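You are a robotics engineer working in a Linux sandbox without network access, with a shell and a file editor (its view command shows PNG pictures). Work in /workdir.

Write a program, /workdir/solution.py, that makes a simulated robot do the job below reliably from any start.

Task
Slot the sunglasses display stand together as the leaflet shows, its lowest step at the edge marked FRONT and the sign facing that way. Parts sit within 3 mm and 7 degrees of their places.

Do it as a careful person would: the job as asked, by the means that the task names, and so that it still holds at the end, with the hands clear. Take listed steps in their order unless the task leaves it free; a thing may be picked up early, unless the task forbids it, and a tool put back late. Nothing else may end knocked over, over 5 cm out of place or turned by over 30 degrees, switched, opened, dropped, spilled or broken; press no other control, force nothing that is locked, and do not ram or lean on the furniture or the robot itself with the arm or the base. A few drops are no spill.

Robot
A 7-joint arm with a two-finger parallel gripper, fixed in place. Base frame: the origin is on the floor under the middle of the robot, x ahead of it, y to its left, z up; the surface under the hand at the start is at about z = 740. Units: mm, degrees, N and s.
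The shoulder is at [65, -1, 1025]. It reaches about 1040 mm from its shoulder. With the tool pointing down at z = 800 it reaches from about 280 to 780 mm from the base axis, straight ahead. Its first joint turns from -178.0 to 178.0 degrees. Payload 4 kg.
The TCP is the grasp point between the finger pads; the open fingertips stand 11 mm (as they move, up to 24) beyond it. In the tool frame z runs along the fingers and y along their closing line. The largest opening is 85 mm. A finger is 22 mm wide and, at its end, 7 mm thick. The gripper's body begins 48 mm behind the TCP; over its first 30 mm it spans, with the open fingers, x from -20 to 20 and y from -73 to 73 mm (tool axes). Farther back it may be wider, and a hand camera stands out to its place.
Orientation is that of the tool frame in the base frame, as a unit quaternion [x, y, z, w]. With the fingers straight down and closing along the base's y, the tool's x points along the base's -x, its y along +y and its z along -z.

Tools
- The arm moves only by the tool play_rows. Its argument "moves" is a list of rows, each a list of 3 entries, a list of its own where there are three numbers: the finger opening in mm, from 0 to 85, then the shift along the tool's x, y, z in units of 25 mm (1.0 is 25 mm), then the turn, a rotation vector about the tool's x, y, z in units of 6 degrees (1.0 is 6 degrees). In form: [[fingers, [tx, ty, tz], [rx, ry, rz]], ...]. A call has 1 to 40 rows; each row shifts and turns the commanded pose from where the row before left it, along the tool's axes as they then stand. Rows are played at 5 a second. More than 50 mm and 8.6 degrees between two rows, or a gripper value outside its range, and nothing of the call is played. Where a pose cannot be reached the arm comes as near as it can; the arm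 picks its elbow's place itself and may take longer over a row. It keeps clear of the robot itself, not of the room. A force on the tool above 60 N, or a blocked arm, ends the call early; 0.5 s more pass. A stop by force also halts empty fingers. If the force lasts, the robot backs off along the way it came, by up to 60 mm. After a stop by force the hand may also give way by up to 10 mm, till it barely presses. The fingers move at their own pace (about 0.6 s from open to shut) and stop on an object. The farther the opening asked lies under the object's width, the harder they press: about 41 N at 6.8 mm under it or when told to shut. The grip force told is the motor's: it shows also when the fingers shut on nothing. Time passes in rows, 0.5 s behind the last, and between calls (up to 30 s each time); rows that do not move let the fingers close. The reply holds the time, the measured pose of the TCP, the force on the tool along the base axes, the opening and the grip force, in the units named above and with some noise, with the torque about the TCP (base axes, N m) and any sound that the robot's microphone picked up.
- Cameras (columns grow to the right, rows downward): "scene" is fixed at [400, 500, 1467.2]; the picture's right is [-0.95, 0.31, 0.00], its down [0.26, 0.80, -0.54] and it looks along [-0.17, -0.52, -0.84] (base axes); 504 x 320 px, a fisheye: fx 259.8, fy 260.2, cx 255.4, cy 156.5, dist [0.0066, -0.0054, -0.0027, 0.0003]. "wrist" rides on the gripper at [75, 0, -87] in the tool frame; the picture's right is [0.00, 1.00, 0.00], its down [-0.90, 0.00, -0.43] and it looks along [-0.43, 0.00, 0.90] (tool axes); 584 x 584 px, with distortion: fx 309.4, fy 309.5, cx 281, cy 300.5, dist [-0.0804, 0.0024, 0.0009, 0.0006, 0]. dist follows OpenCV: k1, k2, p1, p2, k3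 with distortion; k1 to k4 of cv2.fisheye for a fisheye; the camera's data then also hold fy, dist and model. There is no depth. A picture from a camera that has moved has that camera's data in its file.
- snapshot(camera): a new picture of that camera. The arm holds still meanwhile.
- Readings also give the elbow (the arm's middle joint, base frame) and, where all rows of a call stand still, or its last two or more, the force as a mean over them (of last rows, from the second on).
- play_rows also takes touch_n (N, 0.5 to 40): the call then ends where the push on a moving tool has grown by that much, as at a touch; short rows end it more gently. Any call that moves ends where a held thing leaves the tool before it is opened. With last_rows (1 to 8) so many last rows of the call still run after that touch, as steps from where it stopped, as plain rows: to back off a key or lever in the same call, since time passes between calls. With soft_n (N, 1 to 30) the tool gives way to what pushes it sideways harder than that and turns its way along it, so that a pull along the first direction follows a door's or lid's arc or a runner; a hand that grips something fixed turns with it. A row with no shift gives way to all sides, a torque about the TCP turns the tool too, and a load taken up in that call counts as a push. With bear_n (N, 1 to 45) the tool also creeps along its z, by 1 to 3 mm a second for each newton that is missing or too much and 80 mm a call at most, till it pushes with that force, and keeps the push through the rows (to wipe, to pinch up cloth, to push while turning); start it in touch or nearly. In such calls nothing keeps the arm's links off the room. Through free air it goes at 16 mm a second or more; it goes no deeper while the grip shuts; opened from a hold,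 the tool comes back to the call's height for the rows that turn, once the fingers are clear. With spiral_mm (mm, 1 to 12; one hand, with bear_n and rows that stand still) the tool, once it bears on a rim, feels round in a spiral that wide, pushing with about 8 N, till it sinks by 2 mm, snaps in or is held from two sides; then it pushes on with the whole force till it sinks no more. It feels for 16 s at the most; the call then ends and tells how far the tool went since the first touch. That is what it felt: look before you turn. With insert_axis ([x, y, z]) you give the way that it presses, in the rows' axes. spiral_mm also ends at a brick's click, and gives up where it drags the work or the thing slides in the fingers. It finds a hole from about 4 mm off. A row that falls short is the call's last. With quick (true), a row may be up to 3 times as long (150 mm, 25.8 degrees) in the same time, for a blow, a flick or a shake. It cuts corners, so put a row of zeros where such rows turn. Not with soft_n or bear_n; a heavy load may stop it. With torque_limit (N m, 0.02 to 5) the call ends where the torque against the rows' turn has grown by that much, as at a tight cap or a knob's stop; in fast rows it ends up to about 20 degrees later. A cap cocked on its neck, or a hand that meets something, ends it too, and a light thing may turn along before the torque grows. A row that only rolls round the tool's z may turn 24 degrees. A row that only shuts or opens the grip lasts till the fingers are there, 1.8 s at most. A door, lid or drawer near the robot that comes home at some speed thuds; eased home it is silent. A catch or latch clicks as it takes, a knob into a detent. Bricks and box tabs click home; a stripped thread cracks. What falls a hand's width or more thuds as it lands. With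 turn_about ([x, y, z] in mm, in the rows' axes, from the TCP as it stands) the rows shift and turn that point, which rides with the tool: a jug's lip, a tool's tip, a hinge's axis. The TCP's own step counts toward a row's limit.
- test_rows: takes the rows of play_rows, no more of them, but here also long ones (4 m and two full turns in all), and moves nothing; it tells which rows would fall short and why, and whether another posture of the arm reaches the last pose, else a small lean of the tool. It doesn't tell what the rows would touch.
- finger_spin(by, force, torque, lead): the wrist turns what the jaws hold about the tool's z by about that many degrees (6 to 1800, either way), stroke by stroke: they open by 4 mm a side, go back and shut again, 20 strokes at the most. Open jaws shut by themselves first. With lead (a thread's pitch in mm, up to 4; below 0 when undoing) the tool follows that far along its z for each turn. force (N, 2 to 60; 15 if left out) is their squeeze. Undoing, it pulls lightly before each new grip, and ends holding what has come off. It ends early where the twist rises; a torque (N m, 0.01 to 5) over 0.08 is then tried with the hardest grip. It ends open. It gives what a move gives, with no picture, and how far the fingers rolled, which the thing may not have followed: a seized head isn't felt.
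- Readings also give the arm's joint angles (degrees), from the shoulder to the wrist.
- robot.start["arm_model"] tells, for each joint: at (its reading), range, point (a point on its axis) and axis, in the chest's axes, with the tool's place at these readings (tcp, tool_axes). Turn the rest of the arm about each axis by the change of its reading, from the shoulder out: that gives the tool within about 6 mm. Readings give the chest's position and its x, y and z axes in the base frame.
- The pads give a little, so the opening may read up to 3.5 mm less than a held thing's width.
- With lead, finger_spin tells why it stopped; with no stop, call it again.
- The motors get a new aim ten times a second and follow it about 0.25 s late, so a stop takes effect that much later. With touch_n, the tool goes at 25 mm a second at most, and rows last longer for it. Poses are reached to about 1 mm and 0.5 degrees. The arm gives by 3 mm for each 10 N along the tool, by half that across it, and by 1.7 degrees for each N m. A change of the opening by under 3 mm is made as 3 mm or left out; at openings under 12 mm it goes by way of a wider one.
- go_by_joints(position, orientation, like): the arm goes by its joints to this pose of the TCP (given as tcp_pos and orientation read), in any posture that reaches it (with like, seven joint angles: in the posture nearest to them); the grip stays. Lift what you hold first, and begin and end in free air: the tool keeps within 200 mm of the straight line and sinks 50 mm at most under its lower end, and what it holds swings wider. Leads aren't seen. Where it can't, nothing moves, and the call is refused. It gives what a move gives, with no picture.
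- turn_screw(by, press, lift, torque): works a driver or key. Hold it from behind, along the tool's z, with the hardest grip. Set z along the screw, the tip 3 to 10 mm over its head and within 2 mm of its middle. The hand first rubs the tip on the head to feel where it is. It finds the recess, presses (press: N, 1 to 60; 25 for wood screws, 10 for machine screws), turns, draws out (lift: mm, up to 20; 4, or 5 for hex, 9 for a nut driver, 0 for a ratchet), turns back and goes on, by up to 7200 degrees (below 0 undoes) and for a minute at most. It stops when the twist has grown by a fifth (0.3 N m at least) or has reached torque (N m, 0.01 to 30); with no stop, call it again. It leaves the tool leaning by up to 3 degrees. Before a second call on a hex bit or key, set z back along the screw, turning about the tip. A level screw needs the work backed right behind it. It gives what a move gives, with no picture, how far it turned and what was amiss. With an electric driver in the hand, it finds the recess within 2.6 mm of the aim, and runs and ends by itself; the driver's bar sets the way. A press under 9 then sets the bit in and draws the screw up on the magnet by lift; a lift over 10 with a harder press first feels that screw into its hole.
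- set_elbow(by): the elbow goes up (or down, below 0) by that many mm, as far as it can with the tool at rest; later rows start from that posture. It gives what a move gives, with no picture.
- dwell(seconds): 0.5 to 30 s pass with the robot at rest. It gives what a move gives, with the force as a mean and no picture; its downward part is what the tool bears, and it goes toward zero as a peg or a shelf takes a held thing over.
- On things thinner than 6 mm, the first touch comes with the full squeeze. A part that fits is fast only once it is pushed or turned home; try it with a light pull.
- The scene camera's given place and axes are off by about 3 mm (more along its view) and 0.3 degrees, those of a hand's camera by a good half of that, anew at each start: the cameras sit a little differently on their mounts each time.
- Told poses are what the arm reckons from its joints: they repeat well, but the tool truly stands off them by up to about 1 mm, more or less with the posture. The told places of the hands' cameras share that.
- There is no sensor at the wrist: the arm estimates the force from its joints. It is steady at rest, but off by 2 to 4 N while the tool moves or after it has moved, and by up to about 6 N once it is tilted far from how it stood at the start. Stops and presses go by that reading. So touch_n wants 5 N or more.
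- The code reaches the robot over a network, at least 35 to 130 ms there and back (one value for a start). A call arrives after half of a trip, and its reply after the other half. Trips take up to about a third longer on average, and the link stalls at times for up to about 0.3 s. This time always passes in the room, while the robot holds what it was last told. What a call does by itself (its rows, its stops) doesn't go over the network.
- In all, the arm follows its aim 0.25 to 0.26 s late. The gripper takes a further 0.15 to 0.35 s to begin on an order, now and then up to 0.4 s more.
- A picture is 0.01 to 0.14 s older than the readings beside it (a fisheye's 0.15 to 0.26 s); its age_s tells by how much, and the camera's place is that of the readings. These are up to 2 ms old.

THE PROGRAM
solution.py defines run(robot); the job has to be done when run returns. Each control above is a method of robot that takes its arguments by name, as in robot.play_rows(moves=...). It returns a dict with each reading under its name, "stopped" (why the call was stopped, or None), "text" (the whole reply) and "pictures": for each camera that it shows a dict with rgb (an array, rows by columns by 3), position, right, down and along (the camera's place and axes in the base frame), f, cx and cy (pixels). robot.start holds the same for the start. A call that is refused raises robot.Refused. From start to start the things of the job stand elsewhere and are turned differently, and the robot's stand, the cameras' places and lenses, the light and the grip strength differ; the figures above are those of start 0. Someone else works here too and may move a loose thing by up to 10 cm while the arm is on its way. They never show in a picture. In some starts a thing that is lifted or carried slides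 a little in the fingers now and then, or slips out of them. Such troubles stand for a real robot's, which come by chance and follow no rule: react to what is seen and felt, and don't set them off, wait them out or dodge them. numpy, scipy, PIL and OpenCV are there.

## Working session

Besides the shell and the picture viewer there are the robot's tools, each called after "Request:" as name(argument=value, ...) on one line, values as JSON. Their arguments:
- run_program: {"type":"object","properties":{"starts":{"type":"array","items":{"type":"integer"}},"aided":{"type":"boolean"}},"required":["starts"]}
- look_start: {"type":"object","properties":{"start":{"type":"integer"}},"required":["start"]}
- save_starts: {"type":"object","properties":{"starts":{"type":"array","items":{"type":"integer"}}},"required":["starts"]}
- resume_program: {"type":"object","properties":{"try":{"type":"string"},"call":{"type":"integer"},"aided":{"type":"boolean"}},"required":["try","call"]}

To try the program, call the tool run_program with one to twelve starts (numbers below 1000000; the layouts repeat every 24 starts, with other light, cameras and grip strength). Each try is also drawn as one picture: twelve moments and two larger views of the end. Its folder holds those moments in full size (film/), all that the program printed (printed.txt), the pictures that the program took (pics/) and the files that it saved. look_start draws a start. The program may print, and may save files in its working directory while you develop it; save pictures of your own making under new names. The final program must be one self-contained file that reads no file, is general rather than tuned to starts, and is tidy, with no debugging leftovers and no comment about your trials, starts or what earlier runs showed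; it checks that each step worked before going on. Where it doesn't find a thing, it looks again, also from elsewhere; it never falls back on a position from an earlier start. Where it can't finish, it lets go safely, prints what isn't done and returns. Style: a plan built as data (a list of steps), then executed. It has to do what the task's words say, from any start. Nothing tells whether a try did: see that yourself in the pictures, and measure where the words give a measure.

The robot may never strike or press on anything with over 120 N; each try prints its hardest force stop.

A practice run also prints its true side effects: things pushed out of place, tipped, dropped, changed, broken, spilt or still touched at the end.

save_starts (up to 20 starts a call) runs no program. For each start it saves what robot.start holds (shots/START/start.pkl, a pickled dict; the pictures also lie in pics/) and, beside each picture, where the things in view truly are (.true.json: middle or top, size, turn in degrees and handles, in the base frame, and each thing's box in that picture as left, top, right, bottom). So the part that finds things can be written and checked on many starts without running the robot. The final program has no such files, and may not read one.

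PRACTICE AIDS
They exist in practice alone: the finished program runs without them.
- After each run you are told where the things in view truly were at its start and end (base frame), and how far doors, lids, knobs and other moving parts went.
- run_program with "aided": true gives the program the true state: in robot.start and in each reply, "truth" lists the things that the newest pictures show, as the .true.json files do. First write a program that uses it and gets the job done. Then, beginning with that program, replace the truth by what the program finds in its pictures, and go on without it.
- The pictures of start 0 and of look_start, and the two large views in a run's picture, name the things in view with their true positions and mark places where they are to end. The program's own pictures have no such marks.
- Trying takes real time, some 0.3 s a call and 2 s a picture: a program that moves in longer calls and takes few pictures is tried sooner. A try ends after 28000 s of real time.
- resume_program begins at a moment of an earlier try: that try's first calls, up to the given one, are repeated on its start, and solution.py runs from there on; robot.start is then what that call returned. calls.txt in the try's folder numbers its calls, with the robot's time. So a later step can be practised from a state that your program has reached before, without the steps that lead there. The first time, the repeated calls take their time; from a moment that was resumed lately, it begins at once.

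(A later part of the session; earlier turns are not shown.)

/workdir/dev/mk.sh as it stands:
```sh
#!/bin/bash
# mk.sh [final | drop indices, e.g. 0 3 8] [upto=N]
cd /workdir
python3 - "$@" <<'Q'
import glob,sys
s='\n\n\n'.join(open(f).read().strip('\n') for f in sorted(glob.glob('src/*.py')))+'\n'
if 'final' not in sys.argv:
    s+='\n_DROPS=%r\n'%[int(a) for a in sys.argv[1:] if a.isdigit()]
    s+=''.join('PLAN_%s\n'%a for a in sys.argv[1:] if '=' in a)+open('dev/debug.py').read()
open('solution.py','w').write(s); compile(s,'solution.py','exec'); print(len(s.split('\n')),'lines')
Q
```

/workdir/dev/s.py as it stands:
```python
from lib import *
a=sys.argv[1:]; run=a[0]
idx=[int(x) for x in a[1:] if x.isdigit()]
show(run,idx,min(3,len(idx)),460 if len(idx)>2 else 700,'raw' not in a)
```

```bash
cd /workdir; ls runs/048_start260 | head -30; cat dev/debug.py | head -150
```

```text
calls.txt
film
film.png
log.txt
pics
printed.txt
shots.pkl
solution.py


# ================= development wrapper (not part of the final program)
import pickle, sys, time, traceback
np.set_printoptions(precision=2,suppress=True,linewidth=200)
_LOG=[]; _SHOTS=[]; _B=[None]
_NAMES={id(v):k for k,v in list(globals().items()) if isinstance(v,Shape)}
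def _who(d=2,n=3):
    out=[]; f=sys._getframe(d)
    while f and len(out)<n:
        if not f.f_code.co_name.startswith(('_','<')): out.append(f.f_code.co_name)
        f=f.f_back
    return '<'.join(out)
def _log(*a): _LOG.append(f"{_B[0].arm.reading['clock'] if _B[0] else 0:6.1f} "+' '.join(str(x) for x in a))
def _wrap(cls,name,after,before=None):
    old=getattr(cls,name)
    def _new(self,*a,**k):
        if before: before(self,*a,**k)
        t=time.process_time(); r=old(self,*a,**k); t=time.process_time()-t
        after(self,r,*a,**k)
        if t>3: _log('  slow',name,round(t,1))
        return r
    setattr(cls,name,_new)
def _a_look(self,v):
    sc=_B[0].scene; v.index=len(_SHOTS)
    th=[(_NAMES[id(t.shape)],t.place,t.kind.name if t.kind else '',t in sc.loose) for t in [*sc.fixtures.values(),*sc.loose,*sc.built.values()]]
    _SHOTS.append(dict(tag=_who(),rgb=cv2.imencode('.png',v.rgb.astype('u1'))[1],camera=v.camera,tool=v.tool,opening=v.opening,things=th,load=(_NAMES[id(sc.load.shape)],sc.load.hold) if sc.load else None,truth=_T[0],extent=sc.table_extent))
    _log(f'look#{v.index}',_who())
_T=[None]
_wrap(Arm,'look',_a_look)
def _a_play(self,r,poses,**o):
    rd=self.reading
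    if r or o or _who(2,4).count('lower') or rd.get('sound') or 'sound' in rd['text']:
        _log('  play',_who(2,3),len(poses),(r or '')[:70],'z %.1f'%self.tool[2,3],'aim %.1f'%poses[-1][2,3],'F',rd['force'],'w',self.opening,rd['finger_force'],[l for l in rd['text'].split('\n') if 'sound' in l or 'heard' in l])
_wrap(Arm,'play',_a_play)
_KNOWN=('clock','tcp_pos','orientation','force','ft_torque','grip_width','finger_force','joint angles','elbow','joints allow','chest ')
def _a_note(s,r,reply):
    for l in reply['text'].split('\n'):
        if 'leant' in l: _log('LEANT',_who(2,4),l,s.tool[:3,3].round(),s.joints.round())
        elif l and not l.startswith(_KNOWN): _log('  text',l[:160])
_wrap(Arm,'note',_a_note)
_wrap(Arm,'grip',lambda s,r,o:_log('  grip',o,'->',s.opening,s.reading['finger_force']))
def _a_move(s,r,*a,**k):
    if abs(s.reading['joint angles'][2])>45: _log('  q3',s.reading['joint angles'],_who())
_wrap(Arm,'move',_a_move)
_wrap(Arm,'reach',lambda s,r,g,*a:r or _log('  NOT REACHED',_who(),np.round(gap(s.tool,g),1),s.tool[:3,3],g[:3,3],s.joints,s.model.joints(g),s.reading['text'].split('\n')[-1][:150]))
_wrap(Arm,'swing',lambda s,r,g,*a:_log('  swing' if r else '  NO SWING',_who(2,1),np.round(gap(s.tool,g),1),s.joints.round(),'' if r else s.model.joints(g).round()))
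_wrap(Arm,'follow',lambda s,r,p:_log('  went',len(p),s.tool[:3,3].round(),'q',np.round(s.reading['joint angles']),'w',s.opening))
_wrap(Surveyor,'measure',lambda s,m,things,views,*a,**k:_who(2,1) not in ('settle_rest','plate_places') and _log('  fit',_who(2,1),_NAMES[id(things[0].shape)],len(things),m.values,round(m.points),round(m.share,2),round(m.worst,2),'ok' if m.good else 'BAD'))
_wrap(Surveyor,'calibrate',lambda s,r:_log('  calib',s.arm.correction[:3,3],turn_of(s.arm.correction),s.scene.base.place[:3,3],round(yaw_of(s.scene.base.place[:,0]),1)))
_wrap(Surveyor,'survey',lambda s,r:_log('  survey',[(n,t.place[:2,3].round().tolist(),round(yaw_of(t.place[:,0]))) for n,t in s.scene.fixtures.items()][2:],[(t.kind.name,t.middle.round().tolist()) for t in s.scene.loose],s.scene.table_extent.round().ravel()))
_wrap(Surveyor,'settle_rest',lambda s,r,rest,v,b:_log('  settle',rest.kind.name,r,rest.middle.round(1),'up',rest.place[2,:3]))
_wrap(Surveyor,'settle_plate',lambda s,r,rest,b:_log('  settle',rest.kind.name,r,rest.middle.round(1),'up',rest.place[2,:3]))
_wrap(Surveyor,'plate_places',lambda s,r,p,v,g:_log('  plate_places',p.kind.name,len(v),[round(float(x),2) for x,_ in r[:3]],*((apply(r[0][1],p.shape.middle).round(1),r[0][1][2,:3]) if r else ())))
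_wrap(Surveyor,'shows_home',lambda s,r,p,v:r or _log('  NOT shown home',p.step.name,len(v)))
_wrap(Surveyor,'unwind',lambda s,r:_log('UNWOUND',np.round(s.arm.reading['joint angles'])),lambda s:_log('unwinding',np.round(s.arm.reading['joint angles'])))
_wrap(Builder,'graze',lambda s,r,g:_log('  grazed z %.1f'%s.arm.tool[2,3],s.arm.reading['force']))
_wrap(Scene,'path',lambda *a,**k:None)
def _a_tr(s,r,part,step):
    if not r: return _log('no transfer',step.name)
    g,lift,spot,tip=r
    if gap(tip,pose())[1]>1: _log('TIP',turn_of(tip))
    _log('transfer',step.name,'lean',np.round(leans_of(part.place@g.hand)),'>',np.round(leans_of(spot.place@g.hand)),'w',g.width,g.opening,'tcp in part',g.hand[:3,3].round(),'lift',lift.round(),'to','ROUGH' if spot.rough else 'stand' if spot.step else 'holder' if spot.entry else 'table',spot.place[:3,3].round(),'up',spot.place[2,:3].round(1))
_wrap(Planner,'transfer',_a_tr)
_wrap(Builder,'reach_for',lambda s,r,*a:_log('  took',r))
_H=[None]
def _a_hold(s,r,part,v):
    e=part.hold@inverse(_H[0]); c=pose(10*Z); e=inverse(c)@e@c; _log('  hold',e[:3,3],turn_of(e))
_wrap(Builder,'measure_hold',_a_hold,lambda s,part,v:_H.__setitem__(0,part.hold))
_fit=fit
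def fit(*a,**k):
    r=_fit(*a,**k)
    if 'measure_hold' in _who(1,2): _log('  fit hold',r[1].values,round(r[1].points),round(r[1].share,2),round(r[1].worst,2))
    return r
_wrap(Builder,'lower',lambda s,r,home,spot:_log('  lower',r,'above home %.1f'%(s.arm.tool[2,3]-home[2,3])))
_wrap(Builder,'accept',lambda s,r,part,step:_log('DONE',step.name))
_wrap(Builder,'__init__',lambda s,r,robot:_B.__setitem__(0,s))
if 'PLAN_upto' in globals():
    _co=Builder.carry_out; Builder.carry_out=lambda s,plan:_co(s,plan[:PLAN_upto])
if 'PLAN_skew' in globals():
    _SK=set(); _put=Builder.put; _lower=Builder.lower; _N=STAND_NUDGES
    def _skewed(self,part,spot):
        global STAND_NUDGES
        if spot.step and part.shape is REST and spot.step.name not in _SK:
            _SK.add(spot.step.name); r=np.random.default_rng(int(abs(self.arm.tool[0,3]*1000))%100000)
            STAND_NUDGES=((r.choice((-1,1))*r.uniform(3.2,6),0),); Builder.lower=lambda *a:_lower(*a) or True; _log('SKEWED',STAND_NUDGES)
        try: return _put(self,part,spot)
        finally: STAND_NUDGES=_N; Builder.lower=_lower
    Builder.put=_skewed
if 'PLAN_tilt' in globals():
    _TL=set(); _mh=Builder.measure_hold; _lw=Builder.lower
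    def _tilted(self,part,view):
        k=len(self.scene.built)
        if part.shape in (RAIL,SIGN) and k not in _TL and _who(2,4).count('aim_at') and part.grasp.width==6:
            if not getattr(part,'tilted',0):
                _mh(self,part,view); a=np.random.default_rng(int(abs(self.arm.tool[0,3]*1000))%100000).choice((-1,1))*PLAN_tilt
                c=pose(14*Z); part.hold=c@pose(turn=a*Y)@inverse(c)@part.hold; part.tilted=1; _log('TILTED',a)
        else: _mh(self,part,view)
    def _lowered(self,home,spot):
        if getattr(self.scene.load,'tilted',0):
            _TL.add(len(self.scene.built)); p=self.scene.load; p.tilted=0; r=_lw(self,home,spot); return False
        return _lw(self,home,spot)
    Builder.measure_hold=_tilted; Builder.lower=_lowered
_wrap(Surveyor,'sides_came_along',lambda s,r,p,v:r and _log('  CAME ALONG'))
_wrap(Surveyor,'sticks_out',lambda s,r,p,v:r and _log('  STICKS OUT',p.step.name,v.index))
_follow=Arm.follow
def _dropping(self,path):
    b=_B[0]; k=len(b.scene.built)
    if b.scene.load and k in _DROPS and gap(self.aim,path[-1])[0]>40:
        _DROPS.remove(k); r=np.random.default_rng(int(abs(self.tool[0,3]*1000))%100000+k)
        pts=[self.aim]+path; L=np.cumsum([0]+[gap(a,c)[0] for a,c in zip(pts,pts[1:])]); u=r.uniform(0.05,0.95)*L[-1]; i=np.searchsorted(L,u)
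        at=between(pts[i-1],pts[i],(u-L[i-1])/(L[i]-L[i-1])); tilt=r.normal(0,1,3)*(4,4,0)
        at=shifted(at,6*Z)@pose(turn=tilt); _follow(self,path[:i-1]+[at]); self.order=min(b.scene.load.grasp.width+14,85)
        d=unit(pts[i][:3,3]-pts[i-1][:3,3]+1e-3)*(1,1,0)
        self.play([shifted(at,d*s) for s in (0,0,6,14,20)])
        self.grip(0); _log('DROPPED at',self.tool[:3,3].round(),'%.2f'%(u/L[-1])); raise Trouble('dropped for practice')
    return _follow(self,path)
Arm.follow=_dropping
_ti=Trouble.__init__
def _tinit(self,*a): _ti(self,*a); _log('TROUBLE',_who(2,4),*a)
Trouble.__init__=_tinit
_run=run
def run(robot):
    snap=robot.snapshot
    def _snap(**k):
        r=snap(**k); _T[0]=r.get('truth'); return r
    robot.snapshot=_snap
    try: _run(robot)
    except BaseException: _log('CRASH',traceback.format_exc()); raise
    finally:
        import resource; _log('END',len(_B[0].scene.built),'peak MB',resource.getrusage(resource.RUSAGE_SELF).ru_maxrss//1024)
        open('log.txt','w').write('\n'.join(_LOG)+'\n'); pickle.dump(_SHOTS,open('shots.pkl','wb'))
```

```bash
cd /workdir; awk '$1>215 && $1<262' runs/048_start260/log.txt | cut -c1-200 | grep -v "fit hold" | head -70
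```

```text
 220.2   text out of reach, approached as far as the arm can: row 1
 221.9   went 3 [469. 404. 887.] q [ 35.  44. -12.  72.   2.  64.  90.] w 6.1
 221.9 look#27 aim_at<put<carry
 221.9   hold [-0.07  0.1  -0.07] [0.07 0.41 0.19]
 221.9 TILTED 9
 221.9   fit measure_spot BASE 4 [-1.13 -0.43  0.    0.    0.    0.01] 591 0.84 0.78 ok
 221.9   fit measure_spot SIDE 1 [0.41 0.12 0.   0.   0.   0.  ] 285 0.81 0.78 ok
 221.9   fit measure_spot SIDE 1 [-0.08 -0.57  0.    0.    0.    0.  ] 21 0.95 0.88 ok
 223.2   went 1 [466. 405. 887.] q [43. 44. -7. 71.  9. 65. 83.] w 6.1
 223.2 look#28 aim_at<put<carry
 223.2   fit measure_spot BASE 4 [-0.4   0.29  0.    0.    0.   -0.01] 660 0.82 0.8 ok
 223.2   fit measure_spot SIDE 1 [0.22 0.04 0.   0.   0.   0.  ] 278 0.79 0.57 ok
 223.2   fit measure_spot SIDE 1 [ 0.16 -0.28  0.    0.    0.    0.  ] 68 0.88 0.82 ok
 225.6   play glide<feel<put 4  z 870.9 aim 872.1 F [0.5, 1.1, 0.1] w 6.1 39.6 []
 230.9   text stopped in row 13: the force on the tool changed by as much as was asked; the commanded pose now lies on the row's line, as far along as the tool got
 230.9   play glide<feel<lower 24 stopped in row 13: the force on the tool changed by as much as was ask z 854.9 aim 825.1 F [0.1, -0.1, -0.6] w 6.1 39.0 []
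 232.0   play glide<lower<put 3  z 852.7 aim 851.0 F [-0.3, 0.0, 4.3] w 6.1 39.6 []
 232.8   play glide<lower<put 1  z 852.8 aim 852.0 F [0.6, 2.3, 2.6] w 6.1 39.2 []
 234.4   text stopped in row 5: the force on the tool changed by as much as was asked; the commanded pose now lies on the row's line, as far along as the tool got
 234.4   play glide<feel<lower 14 stopped in row 5: the force on the tool changed by as much as was aske z 847.2 aim 825.1 F [0.2, 1.4, 1.4] w 6.1 38.9 []
 235.5   play glide<lower<put 3  z 846.4 aim 843.2 F [-0.7, 0.5, 4.9] w 6.1 39.3 []
 236.3   play glide<lower<put 1  z 846.4 aim 845.7 F [-0.3, 1.2, 2.9] w 6.1 39.5 []
 236.3   lower False above home 9.3
 238.6 look#29 sides_came_along<back_out<put
 239.7   went 1 [467. 405. 887.] q [42. 44. -8. 72. 10. 64. 82.] w 6.1
 239.7 look#30 aim_at<put<carry
 239.7   hold [ 0.3  -0.12  2.23] [-0.12 -0.1  -0.02]
 239.7   fit measure_spot BASE 4 [ 0.48 -0.63  0.    0.    0.    0.08] 653 0.48 0.3 BAD
 239.7 TROUBLE measure_spot<aim_at<put<carry the stand is not where it was
 239.7 look#31 free_hand<carry_out<run
 239.7   hold [ 0.02 -0.01  0.02] [-0.01 -0.14  0.02]
 251.3   went 2 [212. 669. 824.] q [  82.   63.   21.   43.  -22.   75. -114.] w 6.1
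 251.3 look#32 aim_at<put<free_hand
 251.3   hold [-0.54 -0.11  0.29] [-0.1  -0.72 -0.23]
 251.3   fit has_moved SIDE_BOARD 1 [ 0.24  1.03  0.    0.    0.   -0.07] 200 0.68 0.56 ok
 253.6   play glide<feel<put 4  z 808.5 aim 809.6 F [0.4, 1.1, 0.4] w 6.1 39.3 []
 260.7   text stopped in row 18: the force on the tool changed by as much as was asked; the commanded pose now lies on the row's line, as far along as the tool got
 260.7   play glide<feel<lower 20 stopped in row 18: the force on the tool changed by as much as was ask z 782.5 aim 770.6 F [-0.2, 1.8, 0.4] w 6.1 39.5 []
 261.9   play glide<lower<put 3  z 782.0 aim 778.5 F [-1.1, 1.3, 4.5] w 6.1 40.0 []
```

```bash
cd /workdir/dev; python3 s.py 048_start260 28 29 30
```

```text
(no output)
```

View /workdir/dev/a.png

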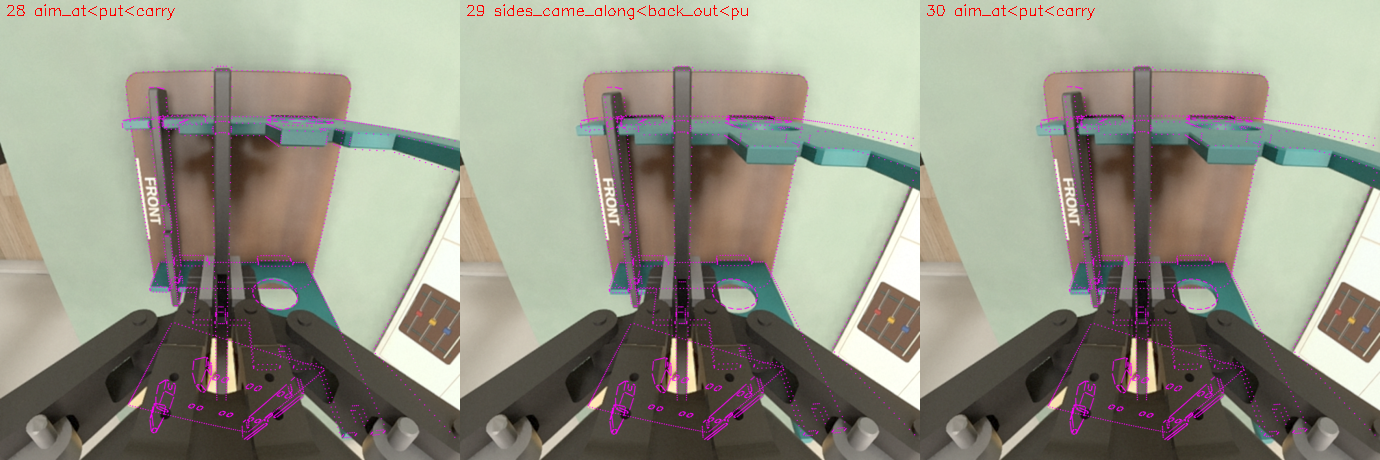

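```bash
cd /workdir; dev/mk.sh final; wc -l solution.py; grep -n "PLAN_tilt\|PLAN_upto\|pickle\|open(" solution.py; python3 -m pyflakes solution.py 2>&1 | head; python3 -c "import solution" ; cp solution.py final_v10.py; cp -r src src_v10; tail -8 solution.py
```

```text
2490 lines
2489 solution.py
python3.13: No module named pyflakes


def run(robot):
    builder = Builder(robot)
    builder.carry_out(PLAN)
    builder.withdraw()
    undone = [step.name for step in builder.undone(PLAN)]
    print("Not done: " + ", ".join(undone) if undone else "The stand is built.")
```

Request:
run_program(starts=[279,280,281,282,283,284,285,286,287,288,289,290])

```text
start 279: the program ran to its end; ended at 753 s after 576 calls; force stops 0; side effects: none; picture: runs/049_start279/film.png
truly, at the start (base frame, mm): stepped side middle [96.0, 698.0, 838.0], turned -119.0 degrees; stepped side middle [135.0, 768.0, 838.0], turned -119.0 degrees; cross rail middle [525.0, 202.0, 767.0], turned -41.0 degrees; red nose rest middle [390.0, 222.0, 772.0], turned 115.0 degrees; cross rail middle [563.0, 246.0, 767.0], turned -41.0 degrees; yellow nose rest middle [500.0, 403.0, 750.0], turned 65.0 degrees; cross rail middle [601.0, 290.0, 767.0], turned -41.0 degrees; blue nose rest middle [523.0, 100.0, 772.0], turned 104.0 degrees; header sign middle [55.0, 624.0, 785.0], turned -29.0 degrees; display base middle [335.0, 484.0, 749.0], turned -45.0 degrees; right display stand parts board middle [538.0, 217.0, 751.0], turned -41.0 degrees
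truly, at the end (base frame, mm): stepped side middle [286.0, 533.0, 832.0], turned -45.0 degrees; stepped side middle [385.0, 434.0, 832.0], turned -45.0 degrees; cross rail middle [358.0, 506.0, 862.0], turned -45.0 degrees; red nose rest middle [295.0, 444.0, 801.0], turned 135.0 degrees; cross rail middle [327.0, 475.0, 824.0], turned -45.0 degrees; yellow nose rest middle [327.0, 475.0, 839.0], turned 135.0 degrees; cross rail middle [296.0, 444.0, 786.0], turned 135.0 degrees; blue nose rest middle [358.0, 506.0, 877.0], turned 135.0 degrees; header sign middle [382.0, 530.0, 922.0], turned -45.0 degrees; display base middle [335.0, 484.0, 749.0], turned -45.0 degrees; left display stand parts board middle [94.0, 694.0, 757.0], turned -29.0 degrees; display stand leaflet middle [506.0, 757.0, 873.0], turned -40.0 degrees
The stand is built.

start 280: the program ran to its end; ended at 849 s after 622 calls; force stops 0; side effects: none; picture: runs/049_start280/film.png
truly, at the start (base frame, mm): stepped side middle [183.0, 641.0, 838.0], turned -148.0 degrees; stepped side middle [251.0, 683.0, 838.0], turned -148.0 degrees; cross rail middle [567.0, 171.0, 767.0], turned -39.0 degrees; red nose rest middle [377.0, 234.0, 750.0], turned -55.0 degrees; cross rail middle [604.0, 216.0, 767.0], turned -39.0 degrees; yellow nose rest middle [498.0, 122.0, 772.0], turned -66.0 degrees; cross rail middle [640.0, 261.0, 767.0], turned -39.0 degrees; blue nose rest middle [733.0, 124.0, 750.0], turned -104.0 degrees; header sign middle [111.0, 596.0, 785.0], turned -58.0 degrees; display base middle [406.0, 413.0, 749.0], turned -45.0 degrees; left display stand parts board middle [179.0, 638.0, 757.0], turned -58.0 degrees
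truly, at the end (base frame, mm): stepped side middle [456.0, 364.0, 832.0], turned -45.0 degrees; stepped side middle [357.0, 463.0, 832.0], turned -45.0 degrees; cross rail middle [428.0, 435.0, 862.0], turned 135.0 degrees; red nose rest middle [366.0, 375.0, 801.0], turned -45.0 degrees; cross rail middle [366.0, 374.0, 786.0], turned 135.0 degrees; yellow nose rest middle [397.0, 405.0, 839.0], turned 135.0 degrees; cross rail middle [397.0, 405.0, 824.0], turned 135.0 degrees; blue nose rest middle [428.0, 436.0, 877.0], turned 135.0 degrees; header sign middle [453.0, 460.0, 922.0], turned -45.0 degrees; right display stand parts board middle [580.0, 187.0, 751.0], turned -39.0 degrees; display base middle [406.0, 413.0, 749.0], turned -45.0 degrees
The stand is built.

start 281: the program ran to its end; ended at 1271 s after 951 calls; force stops 0; side effects: none; picture: runs/049_start281/film.png
truly, at the start (base frame, mm): stepped side middle [501.0, 462.0, 838.0], turned 171.0 degrees; stepped side middle [581.0, 450.0, 838.0], turned 171.0 degrees; cross rail middle [487.0, -175.0, 767.0], turned -91.0 degrees; red nose rest middle [564.0, -22.0, 750.0], turned 138.0 degrees; cross rail middle [545.0, -176.0, 767.0], turned -91.0 degrees; yellow nose rest middle [319.0, -294.0, 750.0], turned 40.0 degrees; cross rail middle [603.0, -177.0, 767.0], turned -91.0 degrees; blue nose rest middle [428.0, -268.0, 772.0], turned 100.0 degrees; header sign middle [417.0, 475.0, 785.0], turned -99.0 degrees; left display stand parts board middle [496.0, 463.0, 757.0], turned -99.0 degrees; display base middle [529.0, 105.0, 749.0], turned -90.0 degrees
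truly, at the end (base frame, mm): stepped side middle [529.0, 35.0, 832.0], turned -90.0 degrees; stepped side middle [529.0, 175.0, 832.0], turned -90.0 degrees; cross rail middle [516.0, 106.0, 824.0], turned -90.0 degrees; red nose rest middle [473.0, 106.0, 801.0], turned 90.0 degrees; cross rail middle [473.0, 106.0, 786.0], turned 90.0 degrees; yellow nose rest middle [516.0, 106.0, 839.0], turned -90.0 degrees; cross rail middle [560.0, 106.0, 862.0], turned -90.0 degrees; blue nose rest middle [560.0, 106.0, 877.0], turned 90.0 degrees; header sign middle [595.0, 105.0, 922.0], turned -90.0 degrees; display base middle [529.0, 105.0, 749.0], turned -90.0 degrees; right display stand parts board middle [507.0, -176.0, 751.0], turned -91.0 degrees; display stand leaflet middle [817.0, 231.0, 873.0], turned -101.0 degrees
red nose rest: a move was stopped in row 5: the held thing left the tool; the commanded pose is now the measured one
red nose rest: the red nose rest is not where it was
blue nose rest: a move was the held thing left the tool; the commanded pose is now the measured one
The stand is built.

start 282: the program ran to its end; ended at 736 s after 564 calls; force stops 0; side effects: none; picture: runs/049_start282/film.png
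truly, at the start (base frame, mm): stepped side middle [77.0, 732.0, 838.0], turned -129.0 degrees; stepped side middle [127.0, 794.0, 838.0], turned -129.0 degrees; cross rail middle [546.0, 245.0, 767.0], turned -55.0 degrees; red nose rest middle [497.0, 178.0, 772.0], turned 73.0 degrees; cross rail middle [594.0, 278.0, 767.0], turned -55.0 degrees; yellow nose rest middle [426.0, 196.0, 750.0], turned 131.0 degrees; cross rail middle [641.0, 312.0, 767.0], turned -55.0 degrees; blue nose rest middle [517.0, 219.0, 772.0], turned -69.0 degrees; header sign middle [23.0, 666.0, 785.0], turned -39.0 degrees
truly, at the end (base frame, mm): stepped side middle [250.0, 569.0, 832.0], turned -45.0 degrees; stepped side middle [349.0, 470.0, 832.0], turned -45.0 degrees; cross rail middle [260.0, 480.0, 786.0], turned -45.0 degrees; red nose rest middle [260.0, 479.0, 801.0], turned 135.0 degrees; cross rail middle [291.0, 511.0, 824.0], turned 135.0 degrees; yellow nose rest middle [291.0, 511.0, 839.0], turned -45.0 degrees; cross rail middle [322.0, 541.0, 862.0], turned -45.0 degrees; blue nose rest middle [322.0, 541.0, 877.0], turned -45.0 degrees; header sign middle [346.0, 566.0, 922.0], turned -45.0 degrees; right display stand parts board middle [563.0, 257.0, 751.0], turned -55.0 degrees; display base middle [300.0, 519.0, 749.0], turned -45.0 degrees
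The stand is built.

start 283: the program ran to its end; ended at 727 s after 553 calls; force stops 0; side effects: none; picture: runs/049_start283/film.png
truly, at the start (base frame, mm): stepped side middle [163.0, 653.0, 838.0], turned -129.0 degrees; stepped side middle [212.0, 716.0, 838.0], turned -129.0 degrees; cross rail middle [546.0, 207.0, 767.0], turned -41.0 degrees; red nose rest middle [542.0, 82.0, 772.0], turned -63.0 degrees; cross rail middle [585.0, 251.0, 767.0], turned -41.0 degrees; yellow nose rest middle [616.0, 399.0, 750.0], turned 113.0 degrees; cross rail middle [623.0, 294.0, 767.0], turned -41.0 degrees; blue nose rest middle [511.0, 125.0, 772.0], turned 10.0 degrees; header sign middle [110.0, 587.0, 785.0], turned -39.0 degrees; right display stand parts board middle [560.0, 222.0, 751.0], turned -41.0 degrees; display base middle [371.0, 448.0, 749.0], turned -45.0 degrees
truly, at the end (base frame, mm): stepped side middle [321.0, 498.0, 832.0], turned -45.0 degrees; stepped side middle [420.0, 399.0, 832.0], turned -45.0 degrees; cross rail middle [393.0, 471.0, 862.0], turned 135.0 degrees; red nose rest middle [331.0, 409.0, 801.0], turned 135.0 degrees; cross rail middle [331.0, 409.0, 786.0], turned -45.0 degrees; yellow nose rest middle [362.0, 440.0, 839.0], turned 135.0 degrees; cross rail middle [362.0, 439.0, 824.0], turned 135.0 degrees; blue nose rest middle [393.0, 471.0, 877.0], turned 136.0 degrees; header sign middle [417.0, 495.0, 922.0], turned -45.0 degrees; display base middle [371.0, 448.0, 749.0], turned -45.0 degrees; left display stand parts board middle [159.0, 649.0, 757.0], turned -39.0 degrees; right display stand parts board middle [558.0, 221.0, 751.0], turned -41.0 degrees; display stand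 leaflet middle [596.0, 659.0, 873.0], turned -56.0 degrees
The stand is built.

start 284: the program ran to its end; ended at 688 s after 501 calls; force stops 0; side effects: none; picture: runs/049_start284/film.png
truly, at the start (base frame, mm): stepped side middle [212.0, 670.0, 838.0], turned -137.0 degrees; stepped side middle [271.0, 725.0, 838.0], turned -137.0 degrees; cross rail middle [680.0, 157.0, 767.0], turned -71.0 degrees; red nose rest middle [626.0, 118.0, 772.0], turned 92.0 degrees; cross rail middle [735.0, 176.0, 767.0], turned -71.0 degrees; yellow nose rest middle [625.0, 204.0, 772.0], turned 65.0 degrees; cross rail middle [790.0, 195.0, 767.0], turned -71.0 degrees; blue nose rest middle [664.0, 44.0, 772.0], turned -159.0 degrees; header sign middle [150.0, 612.0, 785.0], turned -47.0 degrees; display base middle [477.0, 413.0, 749.0], turned -45.0 degrees; left display stand parts board middle [209.0, 666.0, 757.0], turned -47.0 degrees
truly, at the end (base frame, mm): stepped side middle [428.0, 463.0, 832.0], turned -45.0 degrees; stepped side middle [526.0, 363.0, 832.0], turned -45.0 degrees; cross rail middle [438.0, 374.0, 786.0], turned 135.0 degrees; red nose rest middle [438.0, 374.0, 801.0], turned -45.0 degrees; cross rail middle [468.0, 404.0, 824.0], turned -45.0 degrees; yellow nose rest middle [468.0, 404.0, 839.0], turned 135.0 degrees; cross rail middle [499.0, 435.0, 862.0], turned -45.0 degrees; blue nose rest middle [500.0, 435.0, 877.0], turned -45.0 degrees; header sign middle [524.0, 460.0, 922.0], turned -45.0 degrees; display base middle [477.0, 413.0, 749.0], turned -45.0 degrees; left display stand parts board middle [209.0, 666.0, 757.0], turned -47.0 degrees; display stand leaflet middle [736.0, 610.0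, 873.0], turned -47.0 degrees
right side: the side does not sit in its place
The stand is built.

start 285: the program ran to its end; ended at 1743 s after 1209 calls; force stops 0; side effects: none; picture: runs/049_start285/film.png
truly, at the start (base frame, mm): stepped side middle [578.0, 469.0, 838.0], turned 171.0 degrees; stepped side middle [657.0, 456.0, 838.0], turned 171.0 degrees; cross rail middle [553.0, -196.0, 767.0], turned -90.0 degrees; red nose rest middle [519.0, -294.0, 772.0], turned 76.0 degrees; cross rail middle [611.0, -196.0, 767.0], turned -90.0 degrees; yellow nose rest middle [378.0, -273.0, 750.0], turned 162.0 degrees; cross rail middle [669.0, -196.0, 767.0], turned -90.0 degrees; blue nose rest middle [503.0, -141.0, 772.0], turned -143.0 degrees; header sign middle [495.0, 483.0, 785.0], turned -99.0 degrees; display base middle [579.0, 105.0, 749.0], turned -90.0 degrees; left display stand parts board middle [574.0, 470.0, 757.0], turned -99.0 degrees
truly, at the end (base frame, mm): stepped side middle [580.0, 35.0, 832.0], turned -90.0 degrees; stepped side middle [579.0, 175.0, 832.0], turned -90.0 degrees; cross rail middle [523.0, 105.0, 786.0], turned 90.0 degrees; red nose rest middle [523.0, 105.0, 801.0], turned -90.0 degrees; cross rail middle [567.0, 105.0, 824.0], turned 90.0 degrees; yellow nose rest middle [650.0, -464.0, 750.0], turned 50.0 degrees; cross rail middle [611.0, 105.0, 862.0], turned -90.0 degrees; blue nose rest middle [503.0, -141.0, 772.0], turned -143.0 degrees; header sign middle [495.0, 482.0, 785.0], turned -99.0 degrees; display base middle [579.0, 105.0, 749.0], turned -90.0 degrees; right display stand parts board middle [573.0, -196.0, 751.0], turned -90.0 degrees
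left side: the side does not show in the fingers
left side: the side does not show in the fingers
left side: the stand is not where it was
yellow nose rest: a move was stopped in row 4: the held thing left the tool; the commanded pose is now the measured one
yellow nose rest: there is no way to take the yellow nose rest
yellow nose rest: there is no way to take the yellow nose rest
yellow nose rest: there is no way to take the yellow nose rest
yellow nose rest: there is no way to take the yellow nose rest
yellow nose rest: there is no way to take the yellow nose rest
yellow nose rest: there is no way to take the yellow nose rest
yellow nose rest: there is no way to take the yellow nose rest
yellow nose rest: there is no way to take the yellow nose rest
yellow nose rest: there is no way to take the yellow nose rest
yellow nose rest: there is no way to take the yellow nose rest
yellow nose rest: there is no way to take the yellow nose rest
yellow nose rest: there is no way to take the yellow nose rest
yellow nose rest: there is no way to take the yellow nose rest
Not done: yellow nose rest, blue nose rest, sign

start 286: the program ran to its end; ended at 847 s after 640 calls; force stops 0; side effects: none; picture: runs/049_start286/film.png
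truly, at the start (base frame, mm): stepped side middle [523.0, 451.0, 838.0], turned -167.0 degrees; stepped side middle [601.0, 468.0, 838.0], turned -167.0 degrees; cross rail middle [472.0, -206.0, 767.0], turned -87.0 degrees; red nose rest middle [435.0, -131.0, 772.0], turned 30.0 degrees; cross rail middle [530.0, -203.0, 767.0], turned -87.0 degrees; yellow nose rest middle [364.0, -136.0, 772.0], turned -120.0 degrees; cross rail middle [588.0, -201.0, 767.0], turned -87.0 degrees; blue nose rest middle [557.0, -183.0, 772.0], turned -75.0 degrees; header sign middle [440.0, 432.0, 785.0], turned -77.0 degrees; display base middle [529.0, 55.0, 749.0], turned -90.0 degrees; left display stand parts board middle [518.0, 450.0, 757.0], turned -77.0 degrees; display stand leaflet middle [837.0, 126.0, 873.0], turned -90.0 degrees
truly, at the end (base frame, mm): stepped side middle [529.0, 125.0, 832.0], turned -90.0 degrees; stepped side middle [529.0, -15.0, 832.0], turned -90.0 degrees; cross rail middle [560.0, 55.0, 862.0], turned 90.0 degrees; red nose rest middle [474.0, 55.0, 801.0], turned 90.0 degrees; cross rail middle [473.0, 55.0, 786.0], turned 90.0 degrees; yellow nose rest middle [517.0, 55.0, 839.0], turned -90.0 degrees; cross rail middle [516.0, 55.0, 824.0], turned -90.0 degrees; blue nose rest middle [560.0, 55.0, 877.0], turned 90.0 degrees; header sign middle [594.0, 55.0, 922.0], turned -90.0 degrees; display base middle [529.0, 55.0, 749.0], turned -90.0 degrees; left display stand parts board middle [517.0, 423.0, 757.0], turned -77.0 degrees; display stand leaflet middle [837.0, 126.0, 873.0], turned -90.0 degrees
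left side: the side does not sit in its place
right side: there is no clear way for the hand
The stand is built.

start 287: the program ran to its end; ended at 756 s after 568 calls; force stops 0; side effects: none; picture: runs/049_start287/film.png
truly, at the start (base frame, mm): stepped side middle [149.0, 691.0, 838.0], turned -114.0 degrees; stepped side middle [182.0, 764.0, 838.0], turned -114.0 degrees; cross rail middle [595.0, 229.0, 767.0], turned -46.0 degrees; red nose rest middle [757.0, 378.0, 750.0], turned -167.0 degrees; cross rail middle [637.0, 270.0, 767.0], turned -46.0 degrees; yellow nose rest middle [494.0, 193.0, 772.0], turned -140.0 degrees; cross rail middle [678.0, 310.0, 767.0], turned -46.0 degrees; blue nose rest middle [552.0, 83.0, 750.0], turned 157.0 degrees; header sign middle [114.0, 614.0, 785.0], turned -24.0 degrees; display base middle [441.0, 448.0, 749.0], turned -45.0 degrees
truly, at the end (base frame, mm): stepped side middle [392.0, 498.0, 832.0], turned -45.0 degrees; stepped side middle [491.0, 399.0, 832.0], turned -45.0 degrees; cross rail middle [432.0, 440.0, 824.0], turned -45.0 degrees; red nose rest middle [403.0, 409.0, 801.0], turned 136.0 degrees; cross rail middle [402.0, 409.0, 786.0], turned -45.0 degrees; yellow nose rest middle [432.0, 440.0, 839.0], turned 135.0 degrees; cross rail middle [464.0, 471.0, 862.0], turned -45.0 degrees; blue nose rest middle [464.0, 471.0, 877.0], turned -44.0 degrees; header sign middle [488.0, 495.0, 922.0], turned -45.0 degrees; display base middle [441.0, 448.0, 749.0], turned -45.0 degrees; right display stand parts board middle [610.0, 243.0, 751.0], turned -46.0 degrees; display stand leaflet middle [690.0, 614.0, 873.0], turned -26.0 degrees
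The stand is built.

start 288: the program ran to its end; ended at 871 s after 671 calls; force stops 0; side effects: none; picture: runs/049_start288/film.png
truly, at the start (base frame, mm): stepped side middle [103.0, 675.0, 838.0], turned -116.0 degrees; stepped side middle [138.0, 747.0, 838.0], turned -116.0 degrees; cross rail middle [519.0, 239.0, 767.0], turned -51.0 degrees; red nose rest middle [447.0, 171.0, 772.0], turned 33.0 degrees; cross rail middle [564.0, 275.0, 767.0], turned -51.0 degrees; yellow nose rest middle [722.0, 335.0, 750.0], turned 13.0 degrees; cross rail middle [609.0, 312.0, 767.0], turned -51.0 degrees; blue nose rest middle [501.0, 130.0, 772.0], turned -53.0 degrees; header sign middle [66.0, 598.0, 785.0], turned -26.0 degrees; display base middle [335.0, 484.0, 749.0], turned -45.0 degrees; left display stand parts board middle [101.0, 670.0, 757.0], turned -26.0 degrees
truly, at the end (base frame, mm): stepped side middle [285.0, 533.0, 832.0], turned -45.0 degrees; stepped side middle [384.0, 434.0, 832.0], turned -45.0 degrees; cross rail middle [295.0, 444.0, 786.0], turned 135.0 degrees; red nose rest middle [295.0, 444.0, 801.0], turned 135.0 degrees; cross rail middle [326.0, 474.0, 824.0], turned 135.0 degrees; yellow nose rest middle [326.0, 474.0, 839.0], turned 135.0 degrees; cross rail middle [356.0, 505.0, 862.0], turned 135.0 degrees; blue nose rest middle [357.0, 504.0, 877.0], turned -45.0 degrees; header sign middle [381.0, 530.0, 922.0], turned -45.0 degrees; display base middle [335.0, 484.0, 749.0], turned -45.0 degrees; right display stand parts board middle [535.0, 251.0, 751.0], turned -51.0 degrees; left display stand parts board middle [101.0, 671.0, 757.0], turned -26.0 degrees; display stand leaflet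 middle [509.0, 735.0, 873.0], turned -54.0 degrees
left side: the side does not sit in its place
The stand is built.

start 289: the program ran to its end; ended at 1018 s after 742 calls; force stops 0; side effects: none; picture: runs/049_start289/film.png
truly, at the start (base frame, mm): stepped side middle [218.0, 654.0, 838.0], turned -152.0 degrees; stepped side middle [289.0, 692.0, 838.0], turned -152.0 degrees; cross rail middle [610.0, 214.0, 767.0], turned -63.0 degrees; red nose rest middle [538.0, 244.0, 772.0], turned -49.0 degrees; cross rail middle [661.0, 240.0, 767.0], turned -63.0 degrees; yellow nose rest middle [674.0, 279.0, 772.0], turned -165.0 degrees; cross rail middle [713.0, 266.0, 767.0], turned -63.0 degrees; blue nose rest middle [521.0, 188.0, 772.0], turned 166.0 degrees; header sign middle [143.0, 614.0, 785.0], turned -62.0 degrees; right display stand parts board middle [627.0, 223.0, 751.0], turned -63.0 degrees; display base middle [441.0, 448.0, 749.0], turned -45.0 degrees
truly, at the end (base frame, mm): stepped side middle [491.0, 399.0, 832.0], turned -45.0 degrees; stepped side middle [392.0, 498.0, 832.0], turned -45.0 degrees; cross rail middle [402.0, 409.0, 786.0], turned 135.0 degrees; red nose rest middle [402.0, 409.0, 801.0], turned -45.0 degrees; cross rail middle [432.0, 439.0, 824.0], turned 135.0 degrees; yellow nose rest middle [432.0, 440.0, 839.0], turned 135.0 degrees; cross rail middle [463.0, 471.0, 862.0], turned -45.0 degrees; blue nose rest middle [463.0, 471.0, 877.0], turned 135.0 degrees; header sign middle [488.0, 494.0, 922.0], turned -45.0 degrees; right display stand parts board middle [628.0, 223.0, 751.0], turned -63.0 degrees; display base middle [441.0, 448.0, 749.0], turned -45.0 degrees
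blue nose rest: a move was stopped in row 7: the held thing left the tool; the commanded pose is now the measured one
blue nose rest: a move was stopped in row 5: the held thing left the tool; the commanded pose is now the measured one
blue nose rest: a move was stopped in row 7: the held thing left the tool; the commanded pose is now the measured one
The stand is built.

start 290: the program ran to its end; ended at 1938 s after 1386 calls; force stops 0; side effects: none; picture: runs/049_start290/film.png
truly, at the start (base frame, mm): stepped side middle [170.0, 666.0, 838.0], turned -135.0 degrees; stepped side middle [227.0, 723.0, 838.0], turned -135.0 degrees; cross rail middle [513.0, 231.0, 767.0], turned -30.0 degrees; red nose rest middle [435.0, 221.0, 772.0], turned -179.0 degrees; cross rail middle [542.0, 281.0, 767.0], turned -30.0 degrees; yellow nose rest middle [404.0, 251.0, 772.0], turned -149.0 degrees; cross rail middle [571.0, 331.0, 767.0], turned -30.0 degrees; blue nose rest middle [509.0, 119.0, 772.0], turned -85.0 degrees; header sign middle [111.0, 606.0, 785.0], turned -45.0 degrees; right display stand parts board middle [523.0, 248.0, 751.0], turned -30.0 degrees
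truly, at the end (base frame, mm): stepped side middle [385.0, 434.0, 832.0], turned -45.0 degrees; stepped side middle [287.0, 534.0, 832.0], turned -45.0 degrees; cross rail middle [359.0, 506.0, 862.0], turned 135.0 degrees; red nose rest middle [297.0, 445.0, 801.0], turned 135.0 degrees; cross rail middle [327.0, 475.0, 824.0], turned 135.0 degrees; yellow nose rest middle [327.0, 476.0, 839.0], turned 135.0 degrees; cross rail middle [297.0, 445.0, 786.0], turned 135.0 degrees; blue nose rest middle [359.0, 506.0, 877.0], turned -45.0 degrees; header sign middle [382.0, 530.0, 922.0], turned -45.0 degrees; right display stand parts board middle [523.0, 248.0, 751.0], turned -30.0 degrees; display base middle [336.0, 484.0, 749.0], turned -45.0 degrees
left side: the side does not sit in its place
left side: the side does not sit in its place
right side: a move was stopped in row 9: the held thing left the tool; the commanded pose is now the measured one
left side: the side does not go into its place
left side: the side does not go into its place
left side: there is no clear way for the hand
blue nose rest: a move was stopped in row 7: the held thing left the tool; the commanded pose is now the measured one
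blue nose rest: a move was stopped in row 2: the held thing left the tool; the commanded pose is now the measured one
The stand is built.
```

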